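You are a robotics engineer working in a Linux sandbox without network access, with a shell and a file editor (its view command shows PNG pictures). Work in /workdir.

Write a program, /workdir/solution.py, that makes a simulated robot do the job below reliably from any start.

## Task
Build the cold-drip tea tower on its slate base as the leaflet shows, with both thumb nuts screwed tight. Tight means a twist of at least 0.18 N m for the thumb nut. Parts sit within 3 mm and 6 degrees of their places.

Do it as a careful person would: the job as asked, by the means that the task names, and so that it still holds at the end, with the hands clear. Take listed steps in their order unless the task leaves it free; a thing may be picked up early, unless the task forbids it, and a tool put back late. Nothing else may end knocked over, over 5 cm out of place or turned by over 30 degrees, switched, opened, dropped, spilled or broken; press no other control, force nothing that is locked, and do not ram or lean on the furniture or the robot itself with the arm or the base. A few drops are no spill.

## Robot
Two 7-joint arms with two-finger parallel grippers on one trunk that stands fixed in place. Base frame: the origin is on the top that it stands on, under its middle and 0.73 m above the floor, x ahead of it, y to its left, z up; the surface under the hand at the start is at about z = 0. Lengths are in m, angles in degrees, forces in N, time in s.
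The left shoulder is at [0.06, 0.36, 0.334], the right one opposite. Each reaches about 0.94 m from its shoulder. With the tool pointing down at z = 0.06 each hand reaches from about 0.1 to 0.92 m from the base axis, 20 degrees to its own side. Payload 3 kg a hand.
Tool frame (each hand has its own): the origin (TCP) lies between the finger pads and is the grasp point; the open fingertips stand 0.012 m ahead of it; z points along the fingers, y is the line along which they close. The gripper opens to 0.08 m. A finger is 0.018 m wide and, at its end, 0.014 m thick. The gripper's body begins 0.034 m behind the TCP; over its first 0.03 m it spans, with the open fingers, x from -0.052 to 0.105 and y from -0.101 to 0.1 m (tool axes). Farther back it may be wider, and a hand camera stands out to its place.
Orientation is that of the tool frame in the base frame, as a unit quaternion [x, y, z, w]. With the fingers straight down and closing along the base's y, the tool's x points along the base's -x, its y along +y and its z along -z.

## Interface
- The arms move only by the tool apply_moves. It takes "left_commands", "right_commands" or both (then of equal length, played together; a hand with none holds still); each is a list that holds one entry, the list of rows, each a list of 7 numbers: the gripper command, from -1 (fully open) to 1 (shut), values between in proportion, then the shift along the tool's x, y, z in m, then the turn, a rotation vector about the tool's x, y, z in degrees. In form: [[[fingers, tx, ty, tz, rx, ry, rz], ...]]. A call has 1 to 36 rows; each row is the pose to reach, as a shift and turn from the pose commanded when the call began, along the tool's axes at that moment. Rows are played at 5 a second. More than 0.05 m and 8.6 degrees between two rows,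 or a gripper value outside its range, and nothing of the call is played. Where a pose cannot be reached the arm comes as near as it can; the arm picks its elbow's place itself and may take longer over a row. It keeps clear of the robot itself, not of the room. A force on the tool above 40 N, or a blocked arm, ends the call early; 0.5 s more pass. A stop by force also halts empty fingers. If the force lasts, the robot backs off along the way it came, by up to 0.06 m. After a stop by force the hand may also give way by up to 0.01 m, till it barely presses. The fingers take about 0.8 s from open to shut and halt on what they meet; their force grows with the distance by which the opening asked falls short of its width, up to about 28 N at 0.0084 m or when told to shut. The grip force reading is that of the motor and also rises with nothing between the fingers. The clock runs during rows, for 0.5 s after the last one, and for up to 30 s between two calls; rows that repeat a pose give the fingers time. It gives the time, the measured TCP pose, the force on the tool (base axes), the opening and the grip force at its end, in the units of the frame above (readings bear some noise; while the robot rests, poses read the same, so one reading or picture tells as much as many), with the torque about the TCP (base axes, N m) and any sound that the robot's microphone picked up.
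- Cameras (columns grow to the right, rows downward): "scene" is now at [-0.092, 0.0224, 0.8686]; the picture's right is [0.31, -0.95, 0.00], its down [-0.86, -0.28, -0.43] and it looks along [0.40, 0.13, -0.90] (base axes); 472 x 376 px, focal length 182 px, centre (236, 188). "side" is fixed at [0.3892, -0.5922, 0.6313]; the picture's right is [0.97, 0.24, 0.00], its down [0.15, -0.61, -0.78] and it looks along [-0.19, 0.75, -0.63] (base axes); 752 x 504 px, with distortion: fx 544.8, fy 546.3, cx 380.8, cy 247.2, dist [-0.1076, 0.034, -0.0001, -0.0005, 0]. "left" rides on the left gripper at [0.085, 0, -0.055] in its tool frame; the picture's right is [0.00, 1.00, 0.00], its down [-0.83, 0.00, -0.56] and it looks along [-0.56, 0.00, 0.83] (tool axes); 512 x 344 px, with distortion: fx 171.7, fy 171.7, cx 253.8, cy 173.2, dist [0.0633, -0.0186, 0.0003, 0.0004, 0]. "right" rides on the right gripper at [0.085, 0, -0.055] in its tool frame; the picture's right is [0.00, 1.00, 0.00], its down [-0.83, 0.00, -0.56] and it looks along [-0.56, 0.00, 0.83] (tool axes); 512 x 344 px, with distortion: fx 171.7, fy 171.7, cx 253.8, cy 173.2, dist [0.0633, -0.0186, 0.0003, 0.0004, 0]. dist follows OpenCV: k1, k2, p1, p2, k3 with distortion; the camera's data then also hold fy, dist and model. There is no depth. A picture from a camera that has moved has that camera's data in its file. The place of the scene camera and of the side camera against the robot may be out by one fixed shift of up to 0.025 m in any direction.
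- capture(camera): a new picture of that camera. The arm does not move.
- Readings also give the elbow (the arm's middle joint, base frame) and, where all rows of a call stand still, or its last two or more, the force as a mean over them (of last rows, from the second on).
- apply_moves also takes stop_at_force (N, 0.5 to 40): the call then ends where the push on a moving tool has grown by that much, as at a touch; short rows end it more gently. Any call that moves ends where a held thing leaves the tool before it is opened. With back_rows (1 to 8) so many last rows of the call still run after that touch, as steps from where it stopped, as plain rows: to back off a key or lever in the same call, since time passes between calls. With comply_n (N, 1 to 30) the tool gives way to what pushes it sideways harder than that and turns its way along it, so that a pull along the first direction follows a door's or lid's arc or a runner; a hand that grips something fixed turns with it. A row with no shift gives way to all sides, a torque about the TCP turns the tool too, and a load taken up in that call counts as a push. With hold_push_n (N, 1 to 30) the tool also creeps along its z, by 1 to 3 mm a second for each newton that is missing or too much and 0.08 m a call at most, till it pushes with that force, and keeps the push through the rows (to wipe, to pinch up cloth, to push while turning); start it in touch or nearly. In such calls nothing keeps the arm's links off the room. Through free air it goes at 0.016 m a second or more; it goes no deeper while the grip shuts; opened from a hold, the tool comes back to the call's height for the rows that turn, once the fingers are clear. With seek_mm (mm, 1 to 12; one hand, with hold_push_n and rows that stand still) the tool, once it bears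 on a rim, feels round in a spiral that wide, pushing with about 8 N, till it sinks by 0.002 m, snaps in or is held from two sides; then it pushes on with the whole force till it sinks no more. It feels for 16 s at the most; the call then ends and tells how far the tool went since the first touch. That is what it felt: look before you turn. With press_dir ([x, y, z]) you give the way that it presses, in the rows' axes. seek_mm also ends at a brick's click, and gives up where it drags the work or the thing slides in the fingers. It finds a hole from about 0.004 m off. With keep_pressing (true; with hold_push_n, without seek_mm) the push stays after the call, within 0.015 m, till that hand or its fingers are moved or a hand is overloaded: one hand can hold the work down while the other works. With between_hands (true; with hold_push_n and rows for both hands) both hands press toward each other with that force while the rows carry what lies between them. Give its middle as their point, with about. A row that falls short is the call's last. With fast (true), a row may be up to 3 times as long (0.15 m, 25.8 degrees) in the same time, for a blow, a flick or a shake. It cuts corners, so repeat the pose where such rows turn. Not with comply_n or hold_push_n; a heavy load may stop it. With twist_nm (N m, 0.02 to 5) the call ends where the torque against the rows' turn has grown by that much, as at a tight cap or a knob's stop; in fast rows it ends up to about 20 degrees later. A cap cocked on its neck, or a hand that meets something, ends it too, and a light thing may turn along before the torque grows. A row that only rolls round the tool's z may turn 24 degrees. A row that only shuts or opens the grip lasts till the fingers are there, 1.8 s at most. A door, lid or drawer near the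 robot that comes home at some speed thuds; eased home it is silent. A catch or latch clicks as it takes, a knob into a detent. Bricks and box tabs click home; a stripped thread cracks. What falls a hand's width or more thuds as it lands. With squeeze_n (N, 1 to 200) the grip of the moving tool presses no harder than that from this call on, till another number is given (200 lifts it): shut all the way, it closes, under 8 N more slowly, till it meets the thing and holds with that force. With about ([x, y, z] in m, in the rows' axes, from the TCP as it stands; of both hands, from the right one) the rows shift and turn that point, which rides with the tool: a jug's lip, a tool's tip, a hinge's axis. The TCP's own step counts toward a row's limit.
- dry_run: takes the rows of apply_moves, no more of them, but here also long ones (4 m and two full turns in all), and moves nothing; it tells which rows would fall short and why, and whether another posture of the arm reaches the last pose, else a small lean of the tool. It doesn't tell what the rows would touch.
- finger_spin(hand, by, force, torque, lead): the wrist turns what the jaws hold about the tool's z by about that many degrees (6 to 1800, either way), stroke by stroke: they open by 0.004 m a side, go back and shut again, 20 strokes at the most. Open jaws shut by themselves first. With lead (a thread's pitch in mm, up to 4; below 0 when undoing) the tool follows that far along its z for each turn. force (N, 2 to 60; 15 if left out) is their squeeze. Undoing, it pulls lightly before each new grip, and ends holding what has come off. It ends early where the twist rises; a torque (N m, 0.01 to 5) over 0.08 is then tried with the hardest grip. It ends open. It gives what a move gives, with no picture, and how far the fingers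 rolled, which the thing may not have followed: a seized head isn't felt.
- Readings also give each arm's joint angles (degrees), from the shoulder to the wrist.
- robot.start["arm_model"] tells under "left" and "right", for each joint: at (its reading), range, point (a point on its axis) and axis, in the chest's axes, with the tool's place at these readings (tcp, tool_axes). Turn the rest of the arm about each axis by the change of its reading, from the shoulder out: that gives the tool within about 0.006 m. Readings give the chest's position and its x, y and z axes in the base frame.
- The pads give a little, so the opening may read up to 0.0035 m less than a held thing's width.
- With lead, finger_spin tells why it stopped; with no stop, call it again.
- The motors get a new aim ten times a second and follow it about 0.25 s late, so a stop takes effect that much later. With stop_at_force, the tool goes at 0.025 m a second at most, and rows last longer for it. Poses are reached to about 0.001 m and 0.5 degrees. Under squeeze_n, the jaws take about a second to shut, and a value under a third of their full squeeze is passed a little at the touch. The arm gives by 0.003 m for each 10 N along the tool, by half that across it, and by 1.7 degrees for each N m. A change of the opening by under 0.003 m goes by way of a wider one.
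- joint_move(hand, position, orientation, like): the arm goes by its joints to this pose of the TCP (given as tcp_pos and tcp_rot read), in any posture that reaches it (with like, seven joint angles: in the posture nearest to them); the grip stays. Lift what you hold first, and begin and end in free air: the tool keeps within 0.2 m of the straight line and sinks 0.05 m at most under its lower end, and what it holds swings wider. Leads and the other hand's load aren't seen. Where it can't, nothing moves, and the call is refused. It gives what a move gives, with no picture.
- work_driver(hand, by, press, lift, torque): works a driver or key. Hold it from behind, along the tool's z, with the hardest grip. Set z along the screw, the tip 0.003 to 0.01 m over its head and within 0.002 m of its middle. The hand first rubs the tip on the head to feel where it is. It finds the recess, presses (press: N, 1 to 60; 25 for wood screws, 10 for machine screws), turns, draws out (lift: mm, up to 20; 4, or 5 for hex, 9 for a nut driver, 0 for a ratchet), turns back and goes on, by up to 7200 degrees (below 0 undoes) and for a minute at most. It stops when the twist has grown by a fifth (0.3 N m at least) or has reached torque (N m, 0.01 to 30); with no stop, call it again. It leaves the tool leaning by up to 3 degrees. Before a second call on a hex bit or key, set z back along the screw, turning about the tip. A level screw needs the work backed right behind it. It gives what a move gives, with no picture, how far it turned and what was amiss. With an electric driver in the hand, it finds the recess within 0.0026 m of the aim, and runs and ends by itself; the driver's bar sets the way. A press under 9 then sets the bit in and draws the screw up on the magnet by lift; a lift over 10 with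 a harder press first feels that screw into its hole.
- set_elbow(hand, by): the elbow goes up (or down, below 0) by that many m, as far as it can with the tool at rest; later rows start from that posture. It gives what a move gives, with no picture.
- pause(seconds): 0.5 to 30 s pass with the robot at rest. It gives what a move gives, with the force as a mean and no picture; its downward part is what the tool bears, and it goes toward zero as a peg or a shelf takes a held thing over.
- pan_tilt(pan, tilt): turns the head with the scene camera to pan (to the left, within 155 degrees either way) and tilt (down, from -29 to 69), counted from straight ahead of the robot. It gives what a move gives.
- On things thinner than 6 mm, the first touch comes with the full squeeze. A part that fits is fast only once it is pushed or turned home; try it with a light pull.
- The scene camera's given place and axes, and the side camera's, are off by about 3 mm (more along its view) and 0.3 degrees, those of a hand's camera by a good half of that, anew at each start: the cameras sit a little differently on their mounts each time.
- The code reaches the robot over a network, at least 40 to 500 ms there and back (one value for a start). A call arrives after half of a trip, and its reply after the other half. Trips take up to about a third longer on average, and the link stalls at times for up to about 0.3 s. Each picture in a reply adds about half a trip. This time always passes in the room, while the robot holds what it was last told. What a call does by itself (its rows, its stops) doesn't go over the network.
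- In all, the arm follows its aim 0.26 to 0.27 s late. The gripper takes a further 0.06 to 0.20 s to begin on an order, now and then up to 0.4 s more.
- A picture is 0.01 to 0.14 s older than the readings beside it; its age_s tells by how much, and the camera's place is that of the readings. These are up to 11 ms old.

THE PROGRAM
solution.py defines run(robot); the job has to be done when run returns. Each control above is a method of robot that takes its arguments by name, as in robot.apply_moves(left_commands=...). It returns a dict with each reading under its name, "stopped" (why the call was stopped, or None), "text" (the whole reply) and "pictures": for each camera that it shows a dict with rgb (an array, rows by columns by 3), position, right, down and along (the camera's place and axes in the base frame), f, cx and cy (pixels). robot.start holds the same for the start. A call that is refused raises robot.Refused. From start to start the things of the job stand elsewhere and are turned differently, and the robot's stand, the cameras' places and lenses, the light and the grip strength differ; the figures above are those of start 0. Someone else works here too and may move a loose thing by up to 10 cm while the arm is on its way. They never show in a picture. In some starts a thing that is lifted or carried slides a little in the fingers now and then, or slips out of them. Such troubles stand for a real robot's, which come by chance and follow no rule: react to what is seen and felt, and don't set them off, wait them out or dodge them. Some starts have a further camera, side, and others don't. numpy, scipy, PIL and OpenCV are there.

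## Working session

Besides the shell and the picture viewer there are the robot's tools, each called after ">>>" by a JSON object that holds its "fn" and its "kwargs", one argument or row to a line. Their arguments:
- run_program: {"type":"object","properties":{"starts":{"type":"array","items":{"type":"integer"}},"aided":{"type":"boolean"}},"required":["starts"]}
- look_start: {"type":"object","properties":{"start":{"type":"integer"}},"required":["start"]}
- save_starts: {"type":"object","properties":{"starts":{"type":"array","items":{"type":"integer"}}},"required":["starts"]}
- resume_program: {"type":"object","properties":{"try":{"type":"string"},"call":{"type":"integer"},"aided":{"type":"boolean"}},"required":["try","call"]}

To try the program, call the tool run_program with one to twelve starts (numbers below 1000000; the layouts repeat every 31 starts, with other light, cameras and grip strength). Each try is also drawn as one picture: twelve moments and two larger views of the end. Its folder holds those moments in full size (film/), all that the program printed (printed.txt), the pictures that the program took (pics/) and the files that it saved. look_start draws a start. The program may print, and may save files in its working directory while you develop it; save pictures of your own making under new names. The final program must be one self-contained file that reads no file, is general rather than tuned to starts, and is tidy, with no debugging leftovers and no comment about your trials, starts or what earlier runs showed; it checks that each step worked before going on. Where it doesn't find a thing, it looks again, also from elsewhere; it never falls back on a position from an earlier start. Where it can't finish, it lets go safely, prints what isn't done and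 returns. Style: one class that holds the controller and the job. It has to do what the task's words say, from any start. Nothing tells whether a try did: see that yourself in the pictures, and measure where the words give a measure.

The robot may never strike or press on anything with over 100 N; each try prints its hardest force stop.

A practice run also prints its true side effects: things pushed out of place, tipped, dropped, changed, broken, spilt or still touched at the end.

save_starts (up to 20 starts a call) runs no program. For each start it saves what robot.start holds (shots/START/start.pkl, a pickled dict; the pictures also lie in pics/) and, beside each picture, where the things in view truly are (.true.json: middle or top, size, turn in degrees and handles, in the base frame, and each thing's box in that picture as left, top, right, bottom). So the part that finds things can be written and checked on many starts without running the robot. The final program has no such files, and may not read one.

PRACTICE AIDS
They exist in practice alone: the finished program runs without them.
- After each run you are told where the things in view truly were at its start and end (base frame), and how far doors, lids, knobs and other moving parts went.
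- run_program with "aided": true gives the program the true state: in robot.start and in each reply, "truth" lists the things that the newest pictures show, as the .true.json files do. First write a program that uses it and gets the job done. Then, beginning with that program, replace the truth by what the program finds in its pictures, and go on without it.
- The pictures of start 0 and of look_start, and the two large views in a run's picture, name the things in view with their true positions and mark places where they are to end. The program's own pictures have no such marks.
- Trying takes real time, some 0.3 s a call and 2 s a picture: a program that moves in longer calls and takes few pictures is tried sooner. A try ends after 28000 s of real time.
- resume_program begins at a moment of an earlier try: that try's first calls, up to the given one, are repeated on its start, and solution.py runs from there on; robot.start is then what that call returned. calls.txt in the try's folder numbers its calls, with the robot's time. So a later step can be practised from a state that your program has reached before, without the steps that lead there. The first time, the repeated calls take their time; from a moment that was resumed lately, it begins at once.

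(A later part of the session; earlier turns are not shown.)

```bash
cd /workdir; cat dev/aided1.py; cat dev/fake.py; cat dev/geo.py; cat dev/truth.py; cat dev/sheet.py; cat dev/pr.sh
```

```text
import pickle, time
SL=0.016; YS=-1
PARTS={ # radius, height, grasp height, grip width, opening
 'carafe':(.036,.08,.075,.046,.07),'pillar':(.0135,.09,.087,.027,.05),'yoke':(.039,.014,.0145,.015,.034),
 'thumb nut':(.0135,.021,.016,.027,.05),'leaf chamber':(.0295,.068,.058,.048,.07),'filter':(.021,.078,.078,.01,.035),
 'drip valve':(.027,.04,.032,.054,.078),'water globe':(.036,.074,.069,.05,.075),'globe lid':(.028,.027,.027,.018,.045)}
class Aided(TeaTower):
    def log(s,h,tag):
        p,R=s.pose(h); st=s.state
        print(f"{st['t']:6.1f} {h[0]} {tag:14s} p",np.round(p*1000,1),'e',np.round((p-s.aim[h][0])*1000,1),np.round(Rotation.from_matrix(s.aim[h][1].T@R).as_rotvec(degrees=True),1),'F',st[h+'_force'],'T',st[h+'_ft_torque'],'w',st[h+'_grip_width'],st[h+'_gripper_force'],'q',np.round(st[h+'_joint angles']).astype(int))
    def call(s,control,**a):
        r=super().call(control,**a)
        extra={k:v for k,v in r.items() if k not in s.robot.start and 'joints allow' not in k}
        if r['stopped'] or extra: print('   >>',control,r['stopped'],extra)
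        return r
    def cap(s,c,tag=''):
        o=s.call('capture',camera=c); d=dict(o['pictures'][c]); d['tag']=tag; d['cam']=c; d['truth']=o.get('truth')
        for h in HANDS: d[h+'_pose']=s.pose(h); d[h+'_w']=s.state[h+'_grip_width']
        s.shots.append(d); return d
    def solids(s,hand,skip=None,pq=None):
        out=s.robot_solids(hand,pq)
        for t in s.T:
            if t is skip: continue
            x,y,_=t['centre']; z0,z1=t['foot_top_z']; a=np.radians(t['yaw']); u=np.array([np.cos(a),np.sin(a)])
            if t['name']=='slate base':
                out+=[(x,y,t['yaw'],.1,.06,0,0,.02)]+[(x+k*.07*u[0],y+k*.07*u[1],0,0,0,.004,0,.139) for k in(-1,1)]
            elif t['name']=='leaflet':
                for z in np.arange(0,.26,.0265): out.append((x+z*.28,y,t['yaw'],.21,.0965-z*.28,0,0,z+.0265))
            elif t['name']=='yoke': out+=[(x,y,t['yaw'],.07,0,.017,z0,z1),(x,y,0,0,0,.039,z0,z1)]
            else: out.append((x,y,0,0,0,t['size'][0]/2,z0,z1))
        return out
    def go(s,h,p,yaw,lean=0,skip=None):
        p=np.array(p,float); t0=time.time()
        way=s.route(h,p,yaw,lean,s.solids(h,skip)); 
        if way is None: raise RuntimeError(f'no route {h} {p} {yaw}')
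        pred=s.follow(h,s.joints(h),way)[-1]; t1=time.time()-t0
        r=s.play(h,way); s.log(h,f'go{len(way)} {t1:.1f}s'); print('      pred dq',np.round(np.degrees(s.joints(h)-pred)).astype(int), 'zmax',round(max(w[0][2] for w in way),2))
        if not r and abs(s.state[h+'_joint angles'][4])>12: s.call('set_elbow',hand=h,by=0.2); s.log(h,'elbow')
        return r
    def park(s,h):
        p=np.array([0.3,0.64*SIDE[h],0.36])
        if np.linalg.norm(s.aim[h][0]-p)>0.02:
            s.go(h,p,s.bearing(h,p)); s.call('set_elbow',hand=h,by=0.2); s.log(h,'elbow')
    def grip(s,h,w,**k):
        s.opening[h]=w; s.play(h,[s.aim[h]],**k)
    def options(s,h,pts,opening,skip,yaws,lean):
        n=len(yaws); gap=np.full(n,1.); room=np.full(n,90.)
        o=HANDS[h=='left']; pp=np.array([[0.3,0.64*SIDE[o],0.36]]); pq=s.posture(o,pp,s.bearing(o,pp),np.zeros(1))[0]
        so=s.solids(h,skip,pq)
        for p in pts:
            P=np.broadcast_to(p,(n,3))
            q,r=s.posture(h,P,yaws,np.full(n,lean)); room=np.minimum(room,r); gap=np.minimum(gap,s.clearance(h,q,so,opening))
        return np.where((room>3),np.minimum(gap,0.03)+0.0003*np.minimum(room,15)-0.00002*np.abs(s.twist(h,np.broadcast_to(pts[0],(n,3)),yaws)),-1),gap
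    def place(s,t,xy,foot,inspect=True):
        name=t['name']; r,hh,gz,gw,op=PARTS[name]; print('=====',name)
        yaws=np.arange(0,360,10.); g=np.array([*t['centre'][:2],gz]); d=np.array([*xy,foot+gz]); pyaws=yaws
        top=0.139 if name in('pillar','yoke','thumb nut','carafe') else foot+0.03
        if name=='filter': top=foot+0.068
        hover=top+0.012-foot
        if name=='yoke':
            yaws=t['yaw']+np.array([0,180.]); pyaws=s.base['yaw']+np.array([0,180.]); k=np.sign(np.sin(np.radians(t['yaw'])))*0+YS
            g=g+k*0.0325*np.column_stack([-np.sin(np.radians(yaws)),np.cos(np.radians(yaws)),0*yaws]); d=d+k*0.0325*np.column_stack([-np.sin(np.radians(pyaws)),np.cos(np.radians(pyaws)),0*pyaws])
        best=None
        for h in HANDS:
            a,ga=s.options(h,[g,g+0.1*UP],op,t,yaws,0); b,gb=s.options(h,[d+0.002*UP,d+hover*UP],gw+0.012,t,pyaws,0)
            sc=min(a.max(),0.02)+min(b.max(),0.01)+0.1*a.max()+0.1*b.max()
            if best is None or sc>best[0]: best=(sc,h,a.argmax(),b.argmax(),ga[a.argmax()],gb[b.argmax()])
        print(best); _,h,i,j,_,_=best; o=HANDS[h=='left']
        if name=='yoke': g=g[i]; d=d[j]
        s.park(o); s.opening[h]=op
        s.go(h,g+0.1*UP,yaws[i]); s.cap(h,name+' look'); s.log(h,'cap')
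        s.slide(h,g+0.03*UP); s.cap(h,name+' near')
        s.slide(h,g,step=0.008); s.log(h,'down'); s.cap(h,name+' at'); s.log(h,'cap')
        s.grip(h,0); s.log(h,'shut')
        s.slide(h,g+0.04*UP,step=0.01); s.call('pause',seconds=1); s.log(h,'lift'); s.cap(h,name+' held')
        R=s.aim[h][1]; c=np.array([*t['centre'][:2],0])-g
        s.load[h]=[(*(R.T@(c+[0,0,z])),r) for z in np.linspace(min(r,hh/2),hh-min(r,hh/2),4)]
        if name=='yoke': s.load[h]=[(*(R.T@(c+[0,0,.007])+[k,0,0]),.017) for k in(-.07,-.04,0,.04,.07)]
        if inspect:
            P=np.array([0.38,0.08*SIDE[h],0.4]); s.go(h,P,-90*SIDE[h],skip=t)
            for lean,dz in((-56,0.03-hh/2),):
                s.go(o,P+[0,0.085*SIDE[o],dz],-90*SIDE[o],lean,skip=t); s.cap(o,name+' side')
            s.go(o,P+[0,0.085*SIDE[o],-0.04-gz],-90*SIDE[o],-60,skip=t) if foot<0.13 else None
            s.cap(o,name+' under'); s.park(o)
        s.go(h,d+hover*UP,pyaws[j],skip=t); s.cap(h,name+' hover'); s.log(h,'cap')
        r1=s.slide(h,d+(hover-0.022)*UP,step=0.0015,stop_at_force=3); s.log(h,'enter')
        if not r1: r1=s.slide(h,d-0.015*UP,step=0.002,stop_at_force=3); s.log(h,'seat')
        s.cap(h,name+' seated'); print('   FOOT',s.pose(h)[0][2]-gz)
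        if name=='thumb nut':
            for _ in range(3):
                rep=s.call('finger_spin',hand=h,by=1800,torque=0.25,lead=1.5); s.aim[h]=s.pose(h); print(rep['text'][-600:]); s.log(h,'spin')
                s.opening[h]=s.state[h+'_grip_width']
                if rep['stopped']: break
        foot=s.pose(h)[0][2]-gz
        s.grip(h,gw+0.014); s.load[h]=None
        s.slide(h,s.aim[h][0]+0.06*UP,step=0.012); s.cap(h,name+' placed'); print([x for x in s.state['truth'] if x['name'] in(name,'slate base')])
        t['centre']=[*xy,0]; t['foot_top_z']=[foot,foot+hh]
        if name=='yoke': t['yaw']=s.base['yaw']
    def run(s):
        s.shots=[]; s.T=[dict(t) for t in s.robot.start['truth']]
        get=lambda n:[t for t in s.T if t['name']==n]
        s.base=b=get('slate base')[0]; c=np.array(b['centre'][:2]); u=np.array([np.cos(np.radians(b['yaw'])),np.sin(np.radians(b['yaw']))])
        try:
            s.place(get('carafe')[0],c,SL)
            for k in(0,1): s.place(get('pillar')[k],c+u*.07*(2*k-1),SL,k==0)
            s.place(get('yoke')[0],c,SL+.09)
            for k in(0,1): s.place(get('thumb nut')[k],c+u*.07*(2*k-1),SL+.104,k==0)
            s.place(get('leaf chamber')[0],c,SL+.104-.02)
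            z=get('leaf chamber')[0]['foot_top_z']
            s.place(get('filter')[0],c,z[0]+.003)
            s.place(get('drip valve')[0],c,z[1]-.008)
            s.place(get('water globe')[0],c,get('drip valve')[0]['foot_top_z'][1]-.008)
            s.place(get('globe lid')[0],c,get('water globe')[0]['foot_top_z'][1]-.004)
        finally:
            pickle.dump(s.shots,open('shots.pkl','wb'))
def run(robot):
    np.set_printoptions(suppress=True,linewidth=200)
    Aided(robot).run()
"""kinematic stand-in for offline planner checks"""
import pickle,numpy as np,sys
sys.path.insert(0,'/workdir/dev')
from scipy.spatial.transform import Rotation
from truth import layout
class Fake:
    class Refused(Exception): pass
    def __init__(s,n,T):
        s.start=pickle.load(open(f'/workdir/shots/{n}/start.pkl','rb')); s.start['truth']=layout(n); s.st=dict(s.start); s.k=T(s); s.calls=0
    def apply_moves(s,**a):
        s.calls+=1
        for h in('left','right'):
            if h+'_commands' not in a: continue
            rows=np.array(a[h+'_commands'][0]); assert len(rows)<=36
            p=np.array(s.st[h+'_tcp_pos']);R=Rotation.from_quat(s.st[h+'_tcp_rot']).as_matrix(); q=np.radians(s.st[h+'_joint angles'])[None]
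            lp,lR=p,R
            for r in rows:
                P=p+R@r[1:4];Q=R@Rotation.from_rotvec(r[4:],degrees=True).as_matrix()
                assert np.linalg.norm(P-lp)<=0.0501 and np.degrees(Rotation.from_matrix(lR.T@Q).magnitude())<=8.6,(P-lp,np.degrees(Rotation.from_matrix(lR.T@Q).magnitude()))
                lp,lR=P,Q; q,room=s.k.solve(h,q,P[None],Q[None],3)
                if room[0]<0: print('FAKE: short',h,P,room,np.degrees(q).round())
            s.st.update({h+'_tcp_pos':P.tolist(),h+'_tcp_rot':Rotation.from_matrix(Q).as_quat().tolist(),h+'_joint angles':np.degrees(q[0]).tolist(),h+'_grip_width':0.04*(1-rows[-1,0])}); s.st['t']+=0.2*len(rows)+0.8
        return s.st
    def capture(s,camera): return s.st
    def pause(s,seconds): return s.st
    def set_elbow(s,hand,by):
        p=np.array([s.st[hand+'_tcp_pos']]);R=Rotation.from_quat(s.st[hand+'_tcp_rot']).as_matrix(); y,l=s.k.yaw_and_lean(R)
        s.st[hand+'_joint angles']=np.degrees(s.k.posture(hand,p,np.array([y]),np.array([l]))[0][0]).tolist(); return s.st
    def finger_spin(s,**a): return dict(s.st,stopped='x',text='')
import numpy as np, cv2, pickle
def proj(c,P):
    P=np.asarray(P,float); d=P-np.array(c['position'])
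    z=d@np.array(c['along']); z=np.maximum(z,1e-3); x=d@np.array(c['right'])/z; y=d@np.array(c['down'])/z
    k=c.get('dist',np.zeros(5)); r2=x*x+y*y; f=1+k[0]*r2+k[1]*r2*r2
    u=x*f+2*k[2]*x*y+k[3]*(r2+2*x*x); v=y*f+k[2]*(r2+2*y*y)+2*k[3]*x*y
    return np.stack([u*c['f']+c['cx'],v*c.get('fy',c['f'])+c['cy']],-1)
def ray(c,uv):
    K=np.array([[c['f'],0,c['cx']],[0,c.get('fy',c['f']),c['cy']],[0,0,1.]])
    n=cv2.undistortPointsIter(np.array(uv,float).reshape(-1,1,2),K,np.array(c.get('dist',np.zeros(5))),None,None,(3,50,1e-9)).reshape(-1,2)
    d=n[:,:1]*c['right']+n[:,1:]*c['down']+c['along']; return d/np.linalg.norm(d,axis=1)[:,None]
def circle(x,y,z,r,n=48):
    a=np.linspace(0,2*np.pi,n); return np.stack([x+r*np.cos(a),y+r*np.sin(a),0*a+z],1)
def box(c,h,R=np.eye(3)):
    o=[(-1,-1,-1),(1,-1,-1),(1,1,-1),(-1,1,-1),(-1,-1,-1),(-1,-1,1),(1,-1,1),(1,-1,-1),(1,-1,1),(1,1,1),(1,1,-1),(1,1,1),(-1,1,1),(-1,1,-1),(-1,1,1),(-1,-1,1)]
    return np.array(c)+(np.array(o)*h)@R.T
class Canvas:
    def __init__(s,c,sc=2,gain=1.0):
        s.c=c;s.sc=sc;s.im=cv2.resize(np.clip(c['rgb'][:,:,::-1]*gain,0,255).astype(np.uint8),None,fx=sc,fy=sc,interpolation=cv2.INTER_CUBIC)
    def px(s,P): return (proj(s.c,P)+0.5)*s.sc-0.5
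    def line(s,P,col=(0,0,255)):
        cv2.polylines(s.im,[np.round(np.clip(s.px(P),-9e3,9e3)*16).astype(np.int32)],False,col,1,cv2.LINE_AA,4)
    def sphere(s,p,r,col=(0,0,255)):
        d=np.array(p)-s.c['position']; L=np.linalg.norm(d); d/=L
        if d@s.c['along']<0.45 or L<r*1.5: return
        u=np.cross(d,[0.1,0.2,1]);u/=np.linalg.norm(u);v=np.cross(d,u);a=np.linspace(0,2*np.pi,30)[:,None]
        s.line(p+r*(u*np.cos(a)+v*np.sin(a)),col)
def rot(ax,a):
    c,s=np.cos(a),np.sin(a)
    return np.array([[c,-s,0],[s,c,0],[0,0,1]]) if ax=='z' else np.array([[c,0,s],[0,1,0],[-s,0,c]])
def frames(h,q):
    sg=1 if h=='right' else -1; a=np.radians(q)*[sg,1,sg,1,sg,1,sg]
    offs=[(0.06,-sg*0.36,0.334),(0,0,0),(0,0,0.316),(0.0825,0,0),(-0.0825,0,0.384),(0,0,0),(-0.088,0,0.207)]
    p=np.zeros(3);R=np.eye(3);out=[]
    for o,ax,ai in zip(offs,'zyzyzyz',a):
        p=p+R@o;R=R@rot(ax,ai);out.append((p,R))
    return out
import pickle,json,glob,numpy as np
def layout(s):
    th={}
    for f in sorted(glob.glob(f'/workdir/shots/{s}/pics/*.true.json')):
        for t in json.load(open(f))['things']:
            th[(t['name'],tuple(t['centre']))]=t
    return list(th.values())
import sys,cv2,numpy as np,glob
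def sheet(files,out,cols=2,sc=2,rot=False):
    ims=[]
    for f in files:
        im=cv2.imread(f)
        if rot: im=im[::-1,::-1]
        im=cv2.resize(im,(int(512*sc),int(344*sc)),interpolation=cv2.INTER_CUBIC)
        cv2.putText(im,f.split('/')[-1],(5,20),0,0.6,(0,255,255),2); ims.append(im)
    while len(ims)%cols: ims.append(np.zeros_like(ims[0]))
    cv2.imwrite(out,np.vstack([np.hstack(ims[i:i+cols]) for i in range(0,len(ims),cols)]))
if __name__=='__main__':
    d,out,cols,sc,rot=sys.argv[1:6]
    fs=[]
    for n in sys.argv[6:]: fs+=sorted(glob.glob(f'{d}/pics/{int(n):03d}_*.png'))
    if not sys.argv[6:]: fs=sorted(glob.glob(f'{d}/pics/*.png'))
    sheet(fs,out,int(cols),float(sc),rot=='1')
#!/bin/bash
grep -v -E "capture None|set_elbow None|apply_moves None|pause None" $1/printed.txt | sed -E "s/\{'stopped in row.*//; s/; the commanded pose now.*//; s/the force on the tool changed by as much as was asked/TOUCH/; s/  +/ /g"
```

```bash
cd /workdir; python3 - <<'E'
import pickle,numpy as np
S=pickle.load(open('runs/006_start11/shots.pkl','rb'))
for i,d in enumerate(S): print(i,d['tag'],d['cam'],np.round(d['position'],3),len(d['truth'] or []))
print({k:(v if k!='rgb' and k!='truth' else 0) for k,v in S[0].items()})
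print(S[0]['truth'][0])
E
ls runs/006_start11 runs/006_start11/pics | head -30; bash dev/pr.sh runs/006_start11 | cut -c1-220 | sed -n 1,140p
```

```text
0 carafe look left [ 0.211 -0.087  0.23 ] 12
1 carafe near left [ 0.21  -0.088  0.159] 13
2 carafe at left [ 0.211 -0.087  0.13 ] 13
3 carafe held left [ 0.21  -0.087  0.17 ] 13
4 carafe side right [ 0.381 -0.096  0.352] 13
5 carafe under right [ 0.38  -0.094  0.24 ] 13
6 carafe hover left [ 0.259 -0.016  0.281] 13
7 carafe seated left [ 0.259 -0.016  0.152] 13
8 carafe placed left [ 0.258 -0.015  0.211] 13
9 pillar look right [0.287 0.194 0.245] 12
10 pillar near right [0.287 0.194 0.175] 12
11 pillar at right [0.287 0.194 0.145] 12
12 pillar held right [0.287 0.193 0.184] 12
13 pillar side left [0.379 0.098 0.345] 13
14 pillar under left [0.379 0.096 0.227] 13
15 pillar hover right [ 0.27  -0.065  0.296] 13
16 pillar seated right [ 0.271 -0.064  0.165] 13
17 pillar placed right [ 0.27  -0.064  0.226] 13
18 pillar look left [ 0.404 -0.123  0.243] 13
19 pillar near left [ 0.404 -0.124  0.174] 13
20 pillar at left [ 0.404 -0.124  0.143] 13
21 pillar held left [ 0.404 -0.123  0.184] 13
22 pillar hover left [ 0.281 -0.066  0.295] 13
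23 pillar seated left [ 0.282 -0.067  0.163] 13
24 pillar placed left [ 0.281 -0.066  0.223] 13
25 yoke look right [0.5   0.15  0.174] 13
26 yoke near right [0.5   0.151 0.103] 13
27 yoke at right [0.5   0.152 0.073] 13
28 yoke held right [0.5   0.151 0.113] 13
29 yoke side left [0.413 0.221 0.438] 13
30 yoke under left [0.413 0.221 0.438] 13
31 yoke hover right [ 0.357 -0.153  0.221] 13
32 yoke seated right [ 0.357 -0.154  0.168] 13
33 yoke placed right [ 0.357 -0.154  0.228] 13
34 thumb nut look left [0.364 0.081 0.172] 13
35 thumb nut near left [0.365 0.082 0.102] 13
36 thumb nut at left [0.365 0.081 0.071] 13
37 thumb nut held left [0.365 0.082 0.112] 13
38 thumb nut side right [ 0.38  -0.099  0.381] 13
39 thumb nut under right [ 0.38  -0.095  0.299] 13
40 thumb nut hover left [0.28  0.072 0.223] 13
41 thumb nut seated left [0.28  0.071 0.209] 13
42 thumb nut placed left [0.404 0.025 0.262] 13
43 thumb nut look left [ 0.379 -0.141  0.171] 13
44 thumb nut near left [ 0.38  -0.141  0.101] 13
45 thumb nut at left [ 0.379 -0.142  0.071] 13
46 thumb nut held left [ 0.379 -0.141  0.111] 13
47 thumb nut hover left [ 0.281 -0.066  0.222] 13
48 thumb nut seated left [ 0.281 -0.066  0.209] 13
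49 thumb nut placed left [ 0.403 -0.143  0.264] 13
50 leaf chamber look right [0.099 0.044 0.21 ] 12
51 leaf chamber near right [0.098 0.043 0.141] 12
52 leaf chamber at right [0.099 0.044 0.11 ] 12
53 leaf chamber held right [0.099 0.044 0.15 ] 12
54 leaf chamber side left [0.378 0.1   0.356] 13
55 leaf chamber under left [0.379 0.096 0.256] 13
56 leaf chamber hover right [ 0.271 -0.134  0.253] 13
57 leaf chamber seated right [ 0.271 -0.135  0.211] 13
58 leaf chamber placed right [ 0.27  -0.135  0.271] 13
59 filter look left [ 0.242 -0.245  0.234] 13
60 filter near left [ 0.243 -0.244  0.164] 13
61 filter at left [ 0.242 -0.246  0.134] 13
62 filter held left [ 0.242 -0.245  0.174] 13
63 filter side right [ 0.379 -0.098  0.352] 13
64 filter under right [ 0.38  -0.095  0.237] 13
65 filter hover left [0.282 0.004 0.313] 13
66 filter seated left [0.281 0.004 0.239] 13
67 filter placed left [0.281 0.004 0.3  ] 13
68 drip valve look left [ 0.072 -0.096  0.187] 12
69 drip valve near left [ 0.073 -0.096  0.117] 12
70 drip valve at left [ 0.072 -0.096  0.086] 12
71 drip valve held left [ 0.072 -0.096  0.127] 12
72 drip valve side right [ 0.378 -0.098  0.371] 13
73 drip valve under right [ 0.378 -0.098  0.371] 13
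74 drip valve hover left [0.281 0.003 0.286] 13
75 drip valve seated left [0.282 0.003 0.246] 13
76 drip valve placed left [0.282 0.004 0.306] 13
77 water globe look left [ 0.417 -0.006  0.224] 13
78 water globe near left [ 0.418 -0.006  0.154] 13
79 water globe at left [ 0.418 -0.006  0.124] 13
80 water globe held left [ 0.418 -0.006  0.164] 13
81 water globe side right [ 0.38  -0.098  0.353] 13
82 water globe under right [ 0.38  -0.098  0.353] 13
83 water globe hover left [0.281 0.005 0.357] 13
84 water globe seated left [0.282 0.003 0.32 ] 13
85 water globe placed left [0.281 0.004 0.38 ] 13
86 globe lid look right [ 0.315 -0.386  0.181] 13
87 globe lid near right [ 0.315 -0.387  0.112] 13
88 globe lid at right [ 0.316 -0.387  0.082] 13
89 globe lid held right [ 0.316 -0.387  0.121] 13
90 globe lid side left [0.379 0.099 0.378] 13
91 globe lid under left [0.379 0.099 0.378] 13
92 globe lid hover right [ 0.268 -0.134  0.389] 13
93 globe lid seated right [ 0.268 -0.133  0.338] 13
94 globe lid placed right [ 0.268 -0.133  0.398] 13
{'position': array([ 0.2109, -0.0872,  0.2297]), 'right': array([ 9.845e-01, -1.754e-01,  1.000e-04]), 'down': array([-0.1452, -0.8145,  0.5616]), 'along': array([-0.0984, -0.5529, -0.8274]), 'f': 171.7, 'cx': 253.8, 'cy': 173.2, 'fy': 171.7, 'dist': array([ 0.0633, -0.0186,  0.0003,  0.0004,  0.    ]), 'model': 'radial', 'age_s': 0.117, 'rgb': 0, 'tag': 'carafe look', 'cam': 'left', 'truth': 0, 'left_pose': (array([ 0.1966, -0.1707,  0.1744]), array([[ 0.17881576,  0.98388138,  0.00153492],
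       [ 0.98388138, -0.17881775,  0.0012811 ],
       [ 0.00153492,  0.0012811 , -0.999998  ]])), 'left_w': 0.0698, 'right_pose': (array([ 0.2998, -0.6401,  0.3607]), array([[-6.50903191e-01,  7.59160285e-01,  8.35159829e-04],
       [ 7.59160285e-01,  6.50901193e-01,  1.81617293e-03],
       [ 8.35159829e-04,  1.81617293e-03, -9.99998002e-01]])), 'right_w': 0.0798}
{'name': 'slate base', 'centre': [0.325, -0.07, 0.07], 'size': [0.2, 0.12, 0.139], 'yaw': -90.0, 'tilt': 0, 'foot_top_z': [0.0, 0.139]}
runs/006_start11:
calls.txt
film
film.png
pics
printed.txt
shots.pkl
solution.py

runs/006_start11/pics:
000_left.json
000_left.png
000_right.json
000_right.png
000_scene.json
000_scene.png
000_side.json
000_side.png
005_left.json
005_left.png
007_left.json
007_left.png
009_left.json
009_left.png
014_left.json
014_left.png
020_right.json
020_right.png
023_right.json
023_right.png
===== carafe
(np.float64(0.035838319928210315), 'left', np.int64(26), np.int64(32), np.float64(0.03665239234828157), np.float64(0.020239646715060053))
 2.8 r go9 0.0s p [ 299.7 -640.1 360.7] e [-0.3 -0.1 0.7] [-0.1 0. -0. ] F [0.2, -0.9, 0.2] T [0.02, 0.02, -0.01] w 0.0798 0.0 q [-37 -34 -11 146 -6 67 6]
 pred dq [0 0 0 0 0 0 0] zmax 0.36
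 3.8 r elbow p [ 299.8 -640.1 360.7] e [-0.2 -0.1 0.7] [-0.1 0. -0. ] F [0.0, 0.1, -0.2] T [0.02, 0.0, -0.01] w 0.0798 0.0 q [-37 -34 -11 146 -6 67 6]
 8.1 l go17 0.0s p [ 196.6 -170.7 174.4] e [-0.4 0.3 -0.6] [-0.1 0.1 0.3] F [0.4, 0.2, -0.3] T [0.03, -0.01, -0.01] w 0.0698 0.1 q [ 51 14 25 127 -9 40 -18]
 pred dq [-1 0 1 0 -1 0 0] zmax 0.25
 8.1 l cap p [ 196.6 -170.7 174.4] e [-0.4 0.3 -0.6] [-0.1 0.1 0.3] F [0.4, 0.2, -0.3] T [0.03, -0.01, -0.01] w 0.0698 0.1 q [ 51 14 25 127 -9 40 -18]
 11.7 l down p [ 196.7 -171.2 74.9] e [-0.3 -0.2 -0.1] [0. 0. 0.1] F [0.0, -0.6, 0.7] T [-0.02, -0.02, -0.01] w 0.0698 0.1 q [ 55 27 19 127 -18 29 -12]
 11.7 l cap p [ 196.7 -171.2 74.9] e [-0.3 -0.2 -0.1] [0. 0. 0.1] F [0.0, -0.6, 0.7] T [-0.02, -0.02, -0.01] w 0.0698 0.1 q [ 55 27 19 127 -18 29 -12]
 13.9 l shut p [ 197. -171.8 76. ] e [ 0. -0.8 1. ] [-0.2 0. 0.1] F [-0.6, 0.5, 3.2] T [-0.01, -0.01, 0.01] w 0.0474 27.6 q [ 55 27 19 127 -18 29 -12]
 17.1 l lift p [ 196.5 -170.9 114.6] e [-0.5 0.1 -0.4] [-0.2 0. 0.2] F [-0.4, -0.1, -1.1] T [-0.01, 0.01, 0.0] w 0.0474 26.5 q [ 53 22 22 128 -15 33 -14]
 22.4 l go21 0.1s p [380. 80. 399.7] e [-0. -0. -0.3] [0. 0.2 0.2] F [-0.3, 0.6, -0.6] T [0.05, -0.02, 0.01] w 0.0469 27.4 q [ 34 -24 7 133 3 71 -51]
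 pred dq [ 2 0 -2 0 -1 0 1] zmax 0.4
 28.4 r go26 0.1s p [380.5 -4.1 390.6] e [0.5 0.9 0.6] [-0.1 -0.1 -0. ] F [-0.5, -0.3, 0.2] T [0.01, 0.0, -0.03] w 0.0798 0.1 q [ 74 -31 -30 150 57 28 -93]
 pred dq [-1 1 1 0 1 1 -1] zmax 0.39
 29.5 r elbow p [380.8 -4.4 390.7] e [0.8 0.6 0.7] [-0.1 -0. 0.1] F [-0.5, 0.5, -0.2] T [-0.01, -0.01, 0.04] w 0.0798 0.1 q [ 69 -30 -26 150 61 30 -95]
 31.5 r go4 0.0s p [379.5 -4.7 285.9] e [-0.5 0.3 0.9] [ 0.3 -0.2 -0.1] F [0.6, 0.6, -0.3] T [-0.01, -0.02, 0.0] w 0.0798 0.1 q [ 79 -19 -38 151 91 32 -129]
 pred dq [-2 0 2 0 1 1 0] zmax 0.37
 33.0 r elbow p [379.9 -5.1 285.8] e [-0.1 -0.1 0.8] [ 0.2 -0.1 -0. ] F [-0.6, 0.7, -0.2] T [0.04, -0.01, 0.0] w 0.0798 0.0 q [ 57 -15 -17 152 93 38 -129]
 39.3 r go26 0.1s p [ 299.8 -640. 360.5] e [-0.2 0. 0.5] [-0.2 0.1 0.1] F [-0.4, 0.7, 0.6] T [0.0, 0.02, 0.0] w 0.0798 0.2 q [-51 -33 1 146 1 67 -1]
 pred dq [0 0 0 0 0 0 0] zmax 0.36
 40.3 r elbow p [ 300.3 -639.8 360.3] e [0.3 0.2 0.3] [0. 0.1 0. ] F [-1.0, 0.3, 0.1] T [-0.01, 0.01, 0.0] w 0.0798 0.1 q [-51 -33 2 146 1 67 -1]
 43.4 l go12 0.0s p [324.6 -70.9 225.8] e [-0.4 -0.9 -0.2] [ 0.1 -0. 0.1] F [0.9, -0.2, -1.1] T [0.0, -0.01, 0.01] w 0.0469 27.3 q [ 34 1 24 134 0 45 19]
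 pred dq [0 0 0 0 0 0 0] zmax 0.39
 43.4 l cap p [324.6 -70.9 225.8] e [-0.4 -0.9 -0.2] [ 0.1 -0. 0.1] F [0.9, -0.2, -1.1] T [0.0, -0.01, 0.01] w 0.0469 27.3 q [ 34 1 24 134 0 45 19]
 47.5 l enter p [324.8 -70.6 203.7] e [-0.2 -0.6 -0.3] [0.1 0.1 0.1] F [0.3, 0.3, -1.6] T [0.0, -0.01, 0.02] w 0.0469 27.2 q [ 34 4 24 135 -2 41 20]
 >> apply_moves stopped in row 20 (left hand): TOUCH
 60.1 l seat p [325.1 -70.7 96.5] e [0. 0. 0.] [0. 0. 0.] F [0.4, 0.3, 0.8] T [0.02, -0.04, 0.01] w 0.0469 27.0 q [ 37 19 20 136 -13 27 28]
 FOOT 0.021500000000000005
[{'name': 'slate base', 'centre': [0.325, -0.07, 0.07], 'size': [0.2, 0.12, 0.139], 'yaw': -90.0, 'tilt': 0, 'foot_top_z': [0.0, 0.139]}, {'name': 'carafe', 'centre': [0.324, -0.071, 0.06], 'size': [0.072, 0.072, 0.08], 
===== pillar
(np.float64(0.030746428415026537), 'right', np.int64(7), np.int64(5), np.float64(0.015727734926795245), np.float64(0.0035071806404956933))
 70.8 l go30 0.1s p [297. 640.2 361.5] e [-3. 0.2 1.5] [ 0.2 -0.1 0.2] F [0.5, -0.1, -0.8] T [0.03, 0.01, 0.0] w 0.0599 0.0 q [-24 -37 -23 146 -14 69 12]
 pred dq [ 0 -1 0 0 0 0 0] zmax 0.36
 72.2 l elbow p [297.2 639.9 361.3] e [-2.8 -0.1 1.3] [ 0.2 -0.1 -0.3] F [-0.4, -0.5, 0.2] T [0.0, 0.0, 0.01] w 0.0599 0.1 q [-34 -35 -14 147 -9 68 8]
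 73.2 l elbow p [297.2 640. 361.4] e [-2.8 0. 1.4] [ 0.2 -0.1 -0.3] F [-0.5, -0.5, 1.1] T [0.0, -0.01, 0.0] w 0.0599 0.0 q [-34 -35 -14 147 -9 68 8]
 83.5 r go43 0.1s p [315.8 272.7 188.8] e [-0.2 0.7 1.8] [ 0. 0.2 -0. ] F [1.2, -0.9, -0.3] T [0.0, 0.0, 0.02] w 0.0501 0.0 q [ 33 41 44 93 -32 59 16]
 pred dq [ 1 0 -1 0 1 0 0] zmax 0.36
 85.3 r elbow p [316.1 272.5 189.3] e [0.1 0.5 2.3] [-0.2 0. 0.1] F [1.2, 0.0, -0.2] T [0.01, -0.02, 0.02] w 0.0501 0.0 q [63 32 6 95 -4 54 0]
 85.3 r cap p [316.1 272.5 189.3] e [0.1 0.5 2.3] [-0.2 0. 0.1] F [1.2, 0.0, -0.2] T [0.01, -0.02, 0.02] w 0.0501 0.0 q [63 32 6 95 -4 54 0]
 88.9 r down p [316. 272.7 89. ] e [0. 0.7 2. ] [-0. 0. -0.] F [0.3, 0.5, -0.3] T [-0.01, 0.0, -0.02] w 0.0501 0.1 q [63 41 6 95 -5 44 1]
 88.9 r cap p [316. 272.7 89. ] e [0. 0.7 2. ] [-0. 0. -0.] F [0.3, 0.5, -0.3] T [-0.01, 0.0, -0.02] w 0.0501 0.1 q [63 41 6 95 -5 44 1]
 90.5 r shut p [316.1 272.7 89.2] e [0.1 0.7 2.2] [0. 0. 0.1] F [0.2, 0.1, 0.1] T [0.02, -0.02, 0.0] w 0.0261 26.9 q [63 41 6 95 -5 44 1]
 93.7 r lift p [315.9 272.3 128.3] e [-0.1 0.3 1.3] [0. 0. 0.1] F [-0.6, 0.5, 0.1] T [-0.02, 0.01, 0.01] w 0.0261 27.1 q [64 37 4 96 -3 47 0]
 99.4 r go23 0.1s p [380. -79.4 400.8] e [-0. 0.6 0.8] [-0. 0.2 -0.2] F [0.2, -0.1, 0.2] T [0.0, 0.05, 0.0] w 0.0261 27.1 q [ 46 -24 -4 133 -2 71 -47]
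 pred dq [0 0 0 0 0 0 0] zmax 0.4
 105.4 l go26 0.1s p [379.9 5.2 384.9] e [-0.1 0.2 -0.1] [-0.2 0. 0. ] F [0.0, -0.5, -0.4] T [-0.01, 0.01, -0.03] w 0.0599 0.0 q [ 86 -36 -41 152 47 21 -87]
 pred dq [ 1 -1 -1 0 -1 -1 1] zmax 0.38
 107.0 l elbow p [379.8 5.2 384.4] e [-0.2 0.2 -0.6] [-0.3 0. -0.1] F [0.7, 0.0, -0.3] T [-0.01, 0.02, 0.01] w 0.0599 0.0 q [ 56 -27 -14 149 69 35 -100]
 109.0 l go5 0.0s p [379.7 4.9 272.6] e [-0.3 -0.1 -0.4] [-0.2 0.3 0.3] F [0.2, 1.0, 0.1] T [-0.05, 0.03, -0.03] w 0.0599 0.1 q [ 60 -14 -20 152 95 38 -132]
 pred dq [-1 0 1 0 0 0 0] zmax 0.37
 110.0 l elbow p [379.8 5. 272.8] e [-0.2 0. -0.2] [-0.2 0.3 0.3] F [0.3, -0.7, 0.5] T [0.01, 0.03, -0.03] w 0.0599 0.0 q [ 60 -14 -20 152 95 38 -131]
 116.4 l go26 0.1s p [296.8 639.6 361.2] e [-3.2 -0.4 1.2] [ 0.4 -0.2 -0.3] F [-0.8, 0.0, 0.5] T [-0.01, 0.01, -0.02] w 0.0599 0.0 q [-51 -34 1 147 1 67 -1]
 pred dq [-1 -1 0 0 0 0 0] zmax 0.36
 117.4 l elbow p [297.2 639.4 361.2] e [-2.8 -0.6 1.2] [ 0.2 -0.1 -0.1] F [-0.6, 0.1, 0.5] T [-0.01, 0.0, -0.01] w 0.0599 0.0 q [-51 -34 1 147 1 67 -1]
 120.2 r go10 0.0s p [324.5 -0.3 239.6] e [-0.5 -0.3 1.6] [-0. 0.1 -0.2] F [0.6, 0.3, -0.6] T [0.0, 0.0, -0.01] w 0.0261 27.4 q [ 45 -10 9 144 2 45 2]
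 pred dq [-1 0 1 0 0 0 -1] zmax 0.39
 120.2 r cap p [324.5 -0.3 239.6] e [-0.5 -0.3 1.6] [-0. 0.1 -0.2] F [0.6, 0.3, -0.6] T [0.0, 0.0, -0.01] w 0.0261 27.4 q [ 45 -10 9 144 2 45 2]
 124.1 r enter p [324.8 0.1 217.5] e [-0.2 0.1 1.5] [-0. 0.1 -0.3] F [0.1, 0.4, -0.4] T [0.01, 0.02, 0.04] w 0.0261 27.2 q [ 45 -7 9 146 2 42 2]
 >> apply_moves stopped in row 20 (right hand): TOUCH
 136.8 r seat p [325.3 0.8 109.3] e [0. 0. 0.] [0. 0. 0.] F [0.1, 0.6, 0.9] T [0.04, -0.04, 0.01] w 0.0261 27.2 q [ 44 9 9 147 -3 24 6]
 FOOT 0.0223
[{'name': 'slate base', 'centre': [0.325, -0.07, 0.07], 'size': [0.2, 0.12, 0.139], 'yaw': -90.0, 'tilt': 0, 'foot_top_z': [0.0, 0.139]}, {'name': 'pillar', 'centre': [0.325, 0.0, 0.065], 'size': [0.027, 0.027, 0.09], 'y
===== pillar
(np.float64(0.03220263503196499), 'left', np.int64(30), np.int64(30), np.float64(0.049447992297859934), np.float64(0.003507180640495643))
 146.6 r go27 0.1s p [ 295.5 -640. 358.2] e [-4.5 0. -1.8] [-0.4 0.3 0.4] F [-1.0, 0.3, -0.3] T [0.01, 0.0, -0.06] w 0.0409 0.0 q [-17 -39 -29 146 -18 70 16]
 pred dq [-1 0 0 0 0 0 0] zmax 0.36
 148.2 r elbow p [ 295.6 -639.8 358. ] e [-4.4 0.2 -2. ] [-0.2 0.4 0.1] F [1.0, 0.1, -0.2] T [0.0, 0.02, -0.02] w 0.0409 0.0 q [-39 -34 -10 147 -6 67 5]
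 149.2 r elbow p [ 295.5 -639.9 358.2] e [-4.5 0.1 -1.8] [-0.2 0.4 0.3] F [-0.2, -0.6, 0.7] T [-0.01, 0.02, -0.01] w 0.0409 0.2 q [-39 -34 -10 147 -6 67 5]
 158.3 l go38 0.1s p [ 448.6 -196.9 187.7] e [1.6 0.1 0.7] [-0.4 -0. -0.2] F [0.4, 0.0, 0.1] T [0.0, 0.0, 0.04] w 0.05 0.1 q [ 22 39 40 95 -29 57 12]
 pred dq [ 1 0 -1 0 0 0 0] zmax 0.36
 159.7 l elbow p [ 448.1 -196.7 187.8] e [1.1 0.3 0.8] [-0.3 -0.1 -0.3] F [0.3, 0.6, 0.2] T [0.03, 0.03, -0.02] w 0.05 0.1 q [ 36 33 23 96 -16 54 5]
 159.7 l cap p [ 448.1 -196.7 187.8] e [1.1 0.3 0.8] [-0.3 -0.1 -0.3] F [0.3, 0.6, 0.2] T [0.03, 0.03, -0.02] w 0.05 0.1 q [ 36 33 23 96 -16 54 5]
 163.4 l down p [ 447.8 -197.1 88.3] e [ 0.8 -0.1 1.3] [-0.3 -0.1 -0.3] F [0.2, 0.4, 0.4] T [0.02, 0.02, 0.04] w 0.05 0.0 q [ 38 43 20 96 -20 45 7]
 163.4 l cap p [ 447.8 -197.1 88.3] e [ 0.8 -0.1 1.3] [-0.3 -0.1 -0.3] F [0.2, 0.4, 0.4] T [0.02, 0.02, 0.04] w 0.05 0.0 q [ 38 43 20 96 -20 45 7]
 165.2 l shut p [ 448. -196.9 88.5] e [1. 0.1 1.5] [-0.4 -0.2 -0.3] F [-0.6, -0.4, 0.3] T [0.02, -0.02, 0.02] w 0.0262 27.2 q [ 38 43 20 96 -20 45 7]
 168.3 l lift p [ 447.8 -196.7 128.9] e [0.8 0.3 1.9] [-0.3 -0.1 -0.2] F [0.1, 0.4, 0.3] T [0.0, -0.04, 0.02] w 0.0262 26.6 q [ 37 39 21 96 -18 48 6]
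 172.8 l go16 0.2s p [ 325.2 -139.7 239.8] e [0.2 0.3 1.8] [-0.5 -0.1 -0.3] F [-0.2, 0.4, -0.7] T [-0.02, 0.01, 0.0] w 0.0262 26.7 q [ 34 10 28 121 -7 50 7]
 pred dq [ 1 0 -1 0 0 0 0] zmax 0.26
 172.8 l cap p [ 325.2 -139.7 239.8] e [0.2 0.3 1.8] [-0.5 -0.1 -0.3] F [-0.2, 0.4, -0.7] T [-0.02, 0.01, 0.0] w 0.0262 26.7 q [ 34 10 28 121 -7 50 7]
 176.9 l enter p [ 325.3 -140.3 217.5] e [ 0.3 -0.3 1.5] [-0.3 -0.1 -0.2] F [0.5, -0.9, -0.6] T [0.01, -0.04, -0.02] w 0.0262 27.0 q [ 35 13 28 122 -9 47 8]
 >> apply_moves stopped in row 21 (left hand): TOUCH
 189.7 l seat p [ 325.7 -140.9 108.5] e [0. 0. 0.] [0. 0. 0.] F [0.4, -0.3, 0.4] T [0.01, 0.0, -0.03] w 0.0262 26.2 q [ 38 25 23 123 -18 34 15]
 FOOT 0.021500000000000005
[{'name': 'slate base', 'centre': [0.325, -0.07, 0.07], 'size': [0.2, 0.12, 0.139], 'yaw': -90.0, 'tilt': 0, 'foot_top_z': [0.0, 0.139]}, {'name': 'pillar', 'centre': [0.325, 0.0, 0.065], 'size': [0.027, 0.027, 0.09], 'y
===== yoke
(np.float64(0.03464083059758944), 'right', np.int64(1), np.int64(1), np.float64(0.04686176702624228), np.float64(0.008999999999999848))
 201.2 l go36 0.2s p [300. 641.1 357.8] e [ 0. 1.1 -2.2] [ 0.1 0.4 -0.1] F [0.5, -0.7, 0.3] T [0.03, 0.05, 0.02] w 0.041 0.1 q [-28 -35 -19 146 -11 68 10]
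 pred dq [0 1 0 0 0 0 0] zmax 0.36
 202.6 l elbow p [300.1 641.2 357.7] e [ 0.1 1.2 -2.3] [ 0. 0.5 -0.1] F [0.0, -0.7, 0.6] T [0.0, 0.0, 0.02] w 0.041 0.1 q [-40 -33 -8 146 -5 67 4]
 214.1 r go48 0.5s p [504.9 234.8 118.9] e [-0.6 0.5 4.4] [-0.1 -0.4 0.3] F [0.2, 0.0, 0.0] T [0.01, 0.01, 0.02] w 0.0339 0.1 q [ 34 53 27 75 -25 57 -22]
 pred dq [ 0 -1 -1 0 1 0 0] zmax 0.36
 215.3 r elbow p [505.1 234.3 118.9] e [-0.4 0. 4.4] [-0.1 -0.4 0.4] F [-0.8, 0.2, -0.8] T [0.02, -0.01, 0.02] w 0.0339 0.2 q [ 37 52 22 76 -21 56 -24]
 215.3 r cap p [505.1 234.3 118.9] e [-0.4 0. 4.4] [-0.1 -0.4 0.4] F [-0.8, 0.2, -0.8] T [0.02, -0.01, 0.02] w 0.0339 0.2 q [ 37 52 22 76 -21 56 -24]
 219.0 r down p [504.9 236. 17.9] e [-0.6 1.7 3.4] [-0.3 -0.4 0.3] F [-0.2, -0.5, -1.3] T [0.01, 0.0, -0.01] w 0.0339 0.2 q [ 39 62 20 72 -23 50 -23]
 219.0 r cap p [504.9 236. 17.9] e [-0.6 1.7 3.4] [-0.3 -0.4 0.3] F [-0.2, -0.5, -1.3] T [0.01, 0.0, -0.01] w 0.0339 0.2 q [ 39 62 20 72 -23 50 -23]
 220.6 r shut p [505.1 235.8 18.2] e [-0.4 1.5 3.7] [-0.1 -0.4 0.4] F [0.1, -0.2, 0.3] T [0.07, -0.03, -0.01] w 0.0138 26.7 q [ 39 62 20 72 -23 50 -23]
 223.9 r lift p [505. 235.7 58. ] e [-0.5 1.4 3.5] [-0.1 -0.4 0.4] F [0.1, 0.3, -1.1] T [0.01, -0.02, 0.01] w 0.0138 27.3 q [ 38 58 21 74 -22 52 -23]
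 >> apply_moves stopped in row 9 (right hand): the held thing left the tool; the commanded pose is now the measured one 
 226.7 r go23 0.1s p [480. 136.9 158.4] e [0. 0. 0.] [0. 0. 0.] F [0.0, -0.9, 0.4] T [-0.02, 0.02, 0.02] w 0.0 21.5 q [ 27 32 25 104 -18 47 -27]
 pred dq [ 13 58 2 -29 -28 -24 31] zmax 0.4
 232.6 l go33 0.2s p [456.6 131.3 461. ] e [0. 0. 0.] [0. 0. 0.] F [0.3, 0.2, 0.9] T [0.03, 0.01, 0.0] w 0.041 0.0 q [ 31 -36 -6 146 40 39 -65]
 pred dq [-21 -6 5 0 -23 0 28] zmax 0.46
 233.8 l go7 0.0s p [456.7 131.7 461. ] e [0. 0. 0.] [0. 0. 0.] F [0.1, -0.3, 0.4] T [-0.01, -0.01, -0.02] w 0.041 0.0 q [ 31 -36 -6 146 41 39 -65]
 pred dq [-29 -12 13 -4 -41 4 50] zmax 0.45
 241.6 l go31 0.5s p [300.3 638.2 357.7] e [ 0.3 -1.8 -2.3] [0.1 0.4 0.2] F [0.3, -0.5, -0.1] T [-0.01, 0.04, -0.01] w 0.041 0.1 q [-48 -33 -1 147 0 67 0]
 pred dq [0 0 0 0 0 0 0] zmax 0.46
 242.6 l elbow p [300.1 638.2 357.5] e [ 0.1 -1.8 -2.5] [0.1 0.4 0.2] F [-0.2, -0.3, -0.3] T [0.03, 0.0, -0.01] w 0.041 0.2 q [-48 -33 -1 147 0 67 0]
 246.6 r go16 0.1s p [356.6 -69.2 164.6] e [-0.9 0.8 -0.9] [ 0. 0.2 -0.1] F [0.3, 0.6, 1.7] T [-0.01, -0.01, -0.01] w 0.0 21.6 q [ 15 -5 30 153 5 32 -49]
 pred dq [ 1 0 -1 0 -1 0 1] zmax 0.18
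 246.6 r cap p [356.6 -69.2 164.6] e [-0.9 0.8 -0.9] [ 0. 0.2 -0.1] F [0.3, 0.6, 1.7] T [-0.01, -0.01, -0.01] w 0.0 21.6 q [ 15 -5 30 153 5 32 -49]
 250.7 r enter p [357. -69.4 142.5] e [-0.5 0.6 -1. ] [-0.1 0.2 -0.1] F [0.5, 0.1, -0.4] T [-0.02, 0.02, 0.0] w 0.0 21.4 q [ 14 -1 31 153 1 28 -46]
 >> apply_moves stopped in row 17 (right hand): TOUCH
 254.8 r seat p [356.8 -69.7 112.3] e [0. 0. 0.] [0. 0. 0.] F [0.4, 0.3, 1.2] T [-0.03, 0.02, 0.01] w 0.0 21.3 q [ 14 5 29 153 -6 23 -41]
 FOOT 0.0978
[{'name': 'slate base', 'centre': [0.325, -0.07, 0.07], 'size': [0.2, 0.12, 0.139], 'yaw': -90.0, 'tilt': 0, 'foot_top_z': [0.0, 0.139]}, {'name': 'yoke', 'centre': [0.464, 0.199, 0.007], 'size': [0.174, 0.078, 0.014], '
===== thumb nut
(np.float64(0.0343311638413112), 'left', np.int64(33), np.int64(30), np.float64(0.020134303409586638), np.float64(0.014499999999999905))
 264.1 r go24 0.1s p [ 298.8 -640.9 357.6] e [-1.2 -0.9 -2.4] [-0.3 -0.1 0. ] F [0.1, 0.0, -0.6] T [0.0, -0.02, 0.02] w 0.0291 0.2 q [-44 -33 -5 147 -3 66 2]
 pred dq [-1 0 0 0 0 -1 -1] zmax 0.36
 265.1 r elbow p [ 298.8 -641.2 357. ] e [-1.2 -1.2 -3. ] [-0. 0.3 0. ] F [-0.1, 0.2, 0.2] T [-0.01, 0.01, -0.04] w 0.0291 0.1 q [-44 -33 -5 147 -3 66 2]
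 270.9 l go25 0.1s p [439.3 37.7 116.7] e [-2.7 -4.3 0.7] [0.3 0.1 0.2] F [0.2, 0.1, -0.1] T [0.01, 0.02, 0.04] w 0.0502 0.1 q [ 2 17 37 137 -20 30 24]
 pred dq [1 0 0 0 1 0 0] zmax 0.35
 272.4 l elbow p [438.5 37.8 115.9] e [-3.5 -4.2 -0.1] [0.4 0.2 0.3] F [-0.5, 1.4, -0.1] T [-0.02, -0.01, 0.0] w 0.0502 0.1 q [ 23 14 16 138 -7 29 15]
 272.4 l cap p [438.5 37.8 115.9] e [-3.5 -4.2 -0.1] [0.4 0.2 0.3] F [-0.5, 1.4, -0.1] T [-0.02, -0.01, 0.0] w 0.0502 0.1 q [ 23 14 16 138 -7 29 15]
 276.0 l down p [439. 37.8 16.3] e [-3. -4.2 0.3] [0.3 0.2 0.3] F [-1.0, 0.1, -0.4] T [0.0, 0.02, 0.06] w 0.0502 0.0 q [ 28 30 10 135 -15 17 21]
 276.0 l cap p [439. 37.8 16.3] e [-3. -4.2 0.3] [0.3 0.2 0.3] F [-1.0, 0.1, -0.4] T [0.0, 0.02, 0.06] w 0.0502 0.0 q [ 28 30 10 135 -15 17 21]
 277.6 l shut p [439.2 37.7 16.1] e [-2.8 -4.3 0.1] [0.3 0.2 0.3] F [0.4, 0.0, 0.2] T [0.01, -0.01, -0.03] w 0.0266 26.7 q [ 28 30 10 135 -15 17 21]
 280.9 l lift p [439. 38.8 56.2] e [-3. -3.2 0.2] [0.3 0.2 0.3] F [0.0, -0.2, -1.2] T [-0.04, -0.04, -0.02] w 0.0266 27.0 q [ 26 23 12 137 -13 21 19]
 289.1 l go26 2.0s p [378.2 78.4 400.1] e [-1.8 -1.6 0.1] [ 0.2 -0.3 -0.1] F [0.1, 0.3, -0.3] T [0.02, 0.01, -0.02] w 0.0266 27.0 q [ 30 -24 10 133 5 71 -52]
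 pred dq [0 0 0 0 0 0 0] zmax 0.4
 295.2 r go26 0.1s p [379.9 -6.2 420.3] e [-0.1 -1.2 0.8] [ 0.1 -0.2 -0.1] F [-0.1, -1.0, -0.4] T [0.03, -0.01, -0.01] w 0.0291 0.2 q [ 55 -30 -14 148 62 37 -93]
 pred dq [-1 0 0 0 0 0 0] zmax 0.42
 296.2 r elbow p [380.1 -6.5 420.3] e [ 0.1 -1.5 0.8] [ 0.2 -0.2 -0. ] F [0.6, 0.8, 0.3] T [0.03, -0.01, 0.0] w 0.0291 0.1 q [ 55 -30 -14 148 62 37 -93]
 298.1 r go4 0.0s p [380.1 -6.2 344.5] e [ 0.1 -1.2 0.5] [-0.1 -0.3 -0. ] F [-0.3, -0.5, -0.7] T [-0.02, 0.03, -0.02] w 0.0291 0.1 q [ 61 -24 -20 151 82 35 -116]
 pred dq [-1 0 0 0 0 0 0] zmax 0.4
 299.1 r elbow p [380.2 -6.3 344.5] e [ 0.2 -1.3 0.5] [-0. -0.3 -0.1] F [-0.1, -0.2, -0.5] T [0.01, -0.02, 0.0] w 0.0291 0.1 q [ 61 -24 -20 151 82 35 -116]
 305.4 r go26 0.1s p [ 298.6 -641.1 357.1] e [-1.4 -1.1 -2.9] [-0.2 -0.1 0.3] F [0.3, 0.6, -0.4] T [0.01, 0.04, -0.04] w 0.0291 0.0 q [-48 -33 -1 147 0 66 0]
 pred dq [ 0 0 -1 0 0 -1 0] zmax 0.36
```

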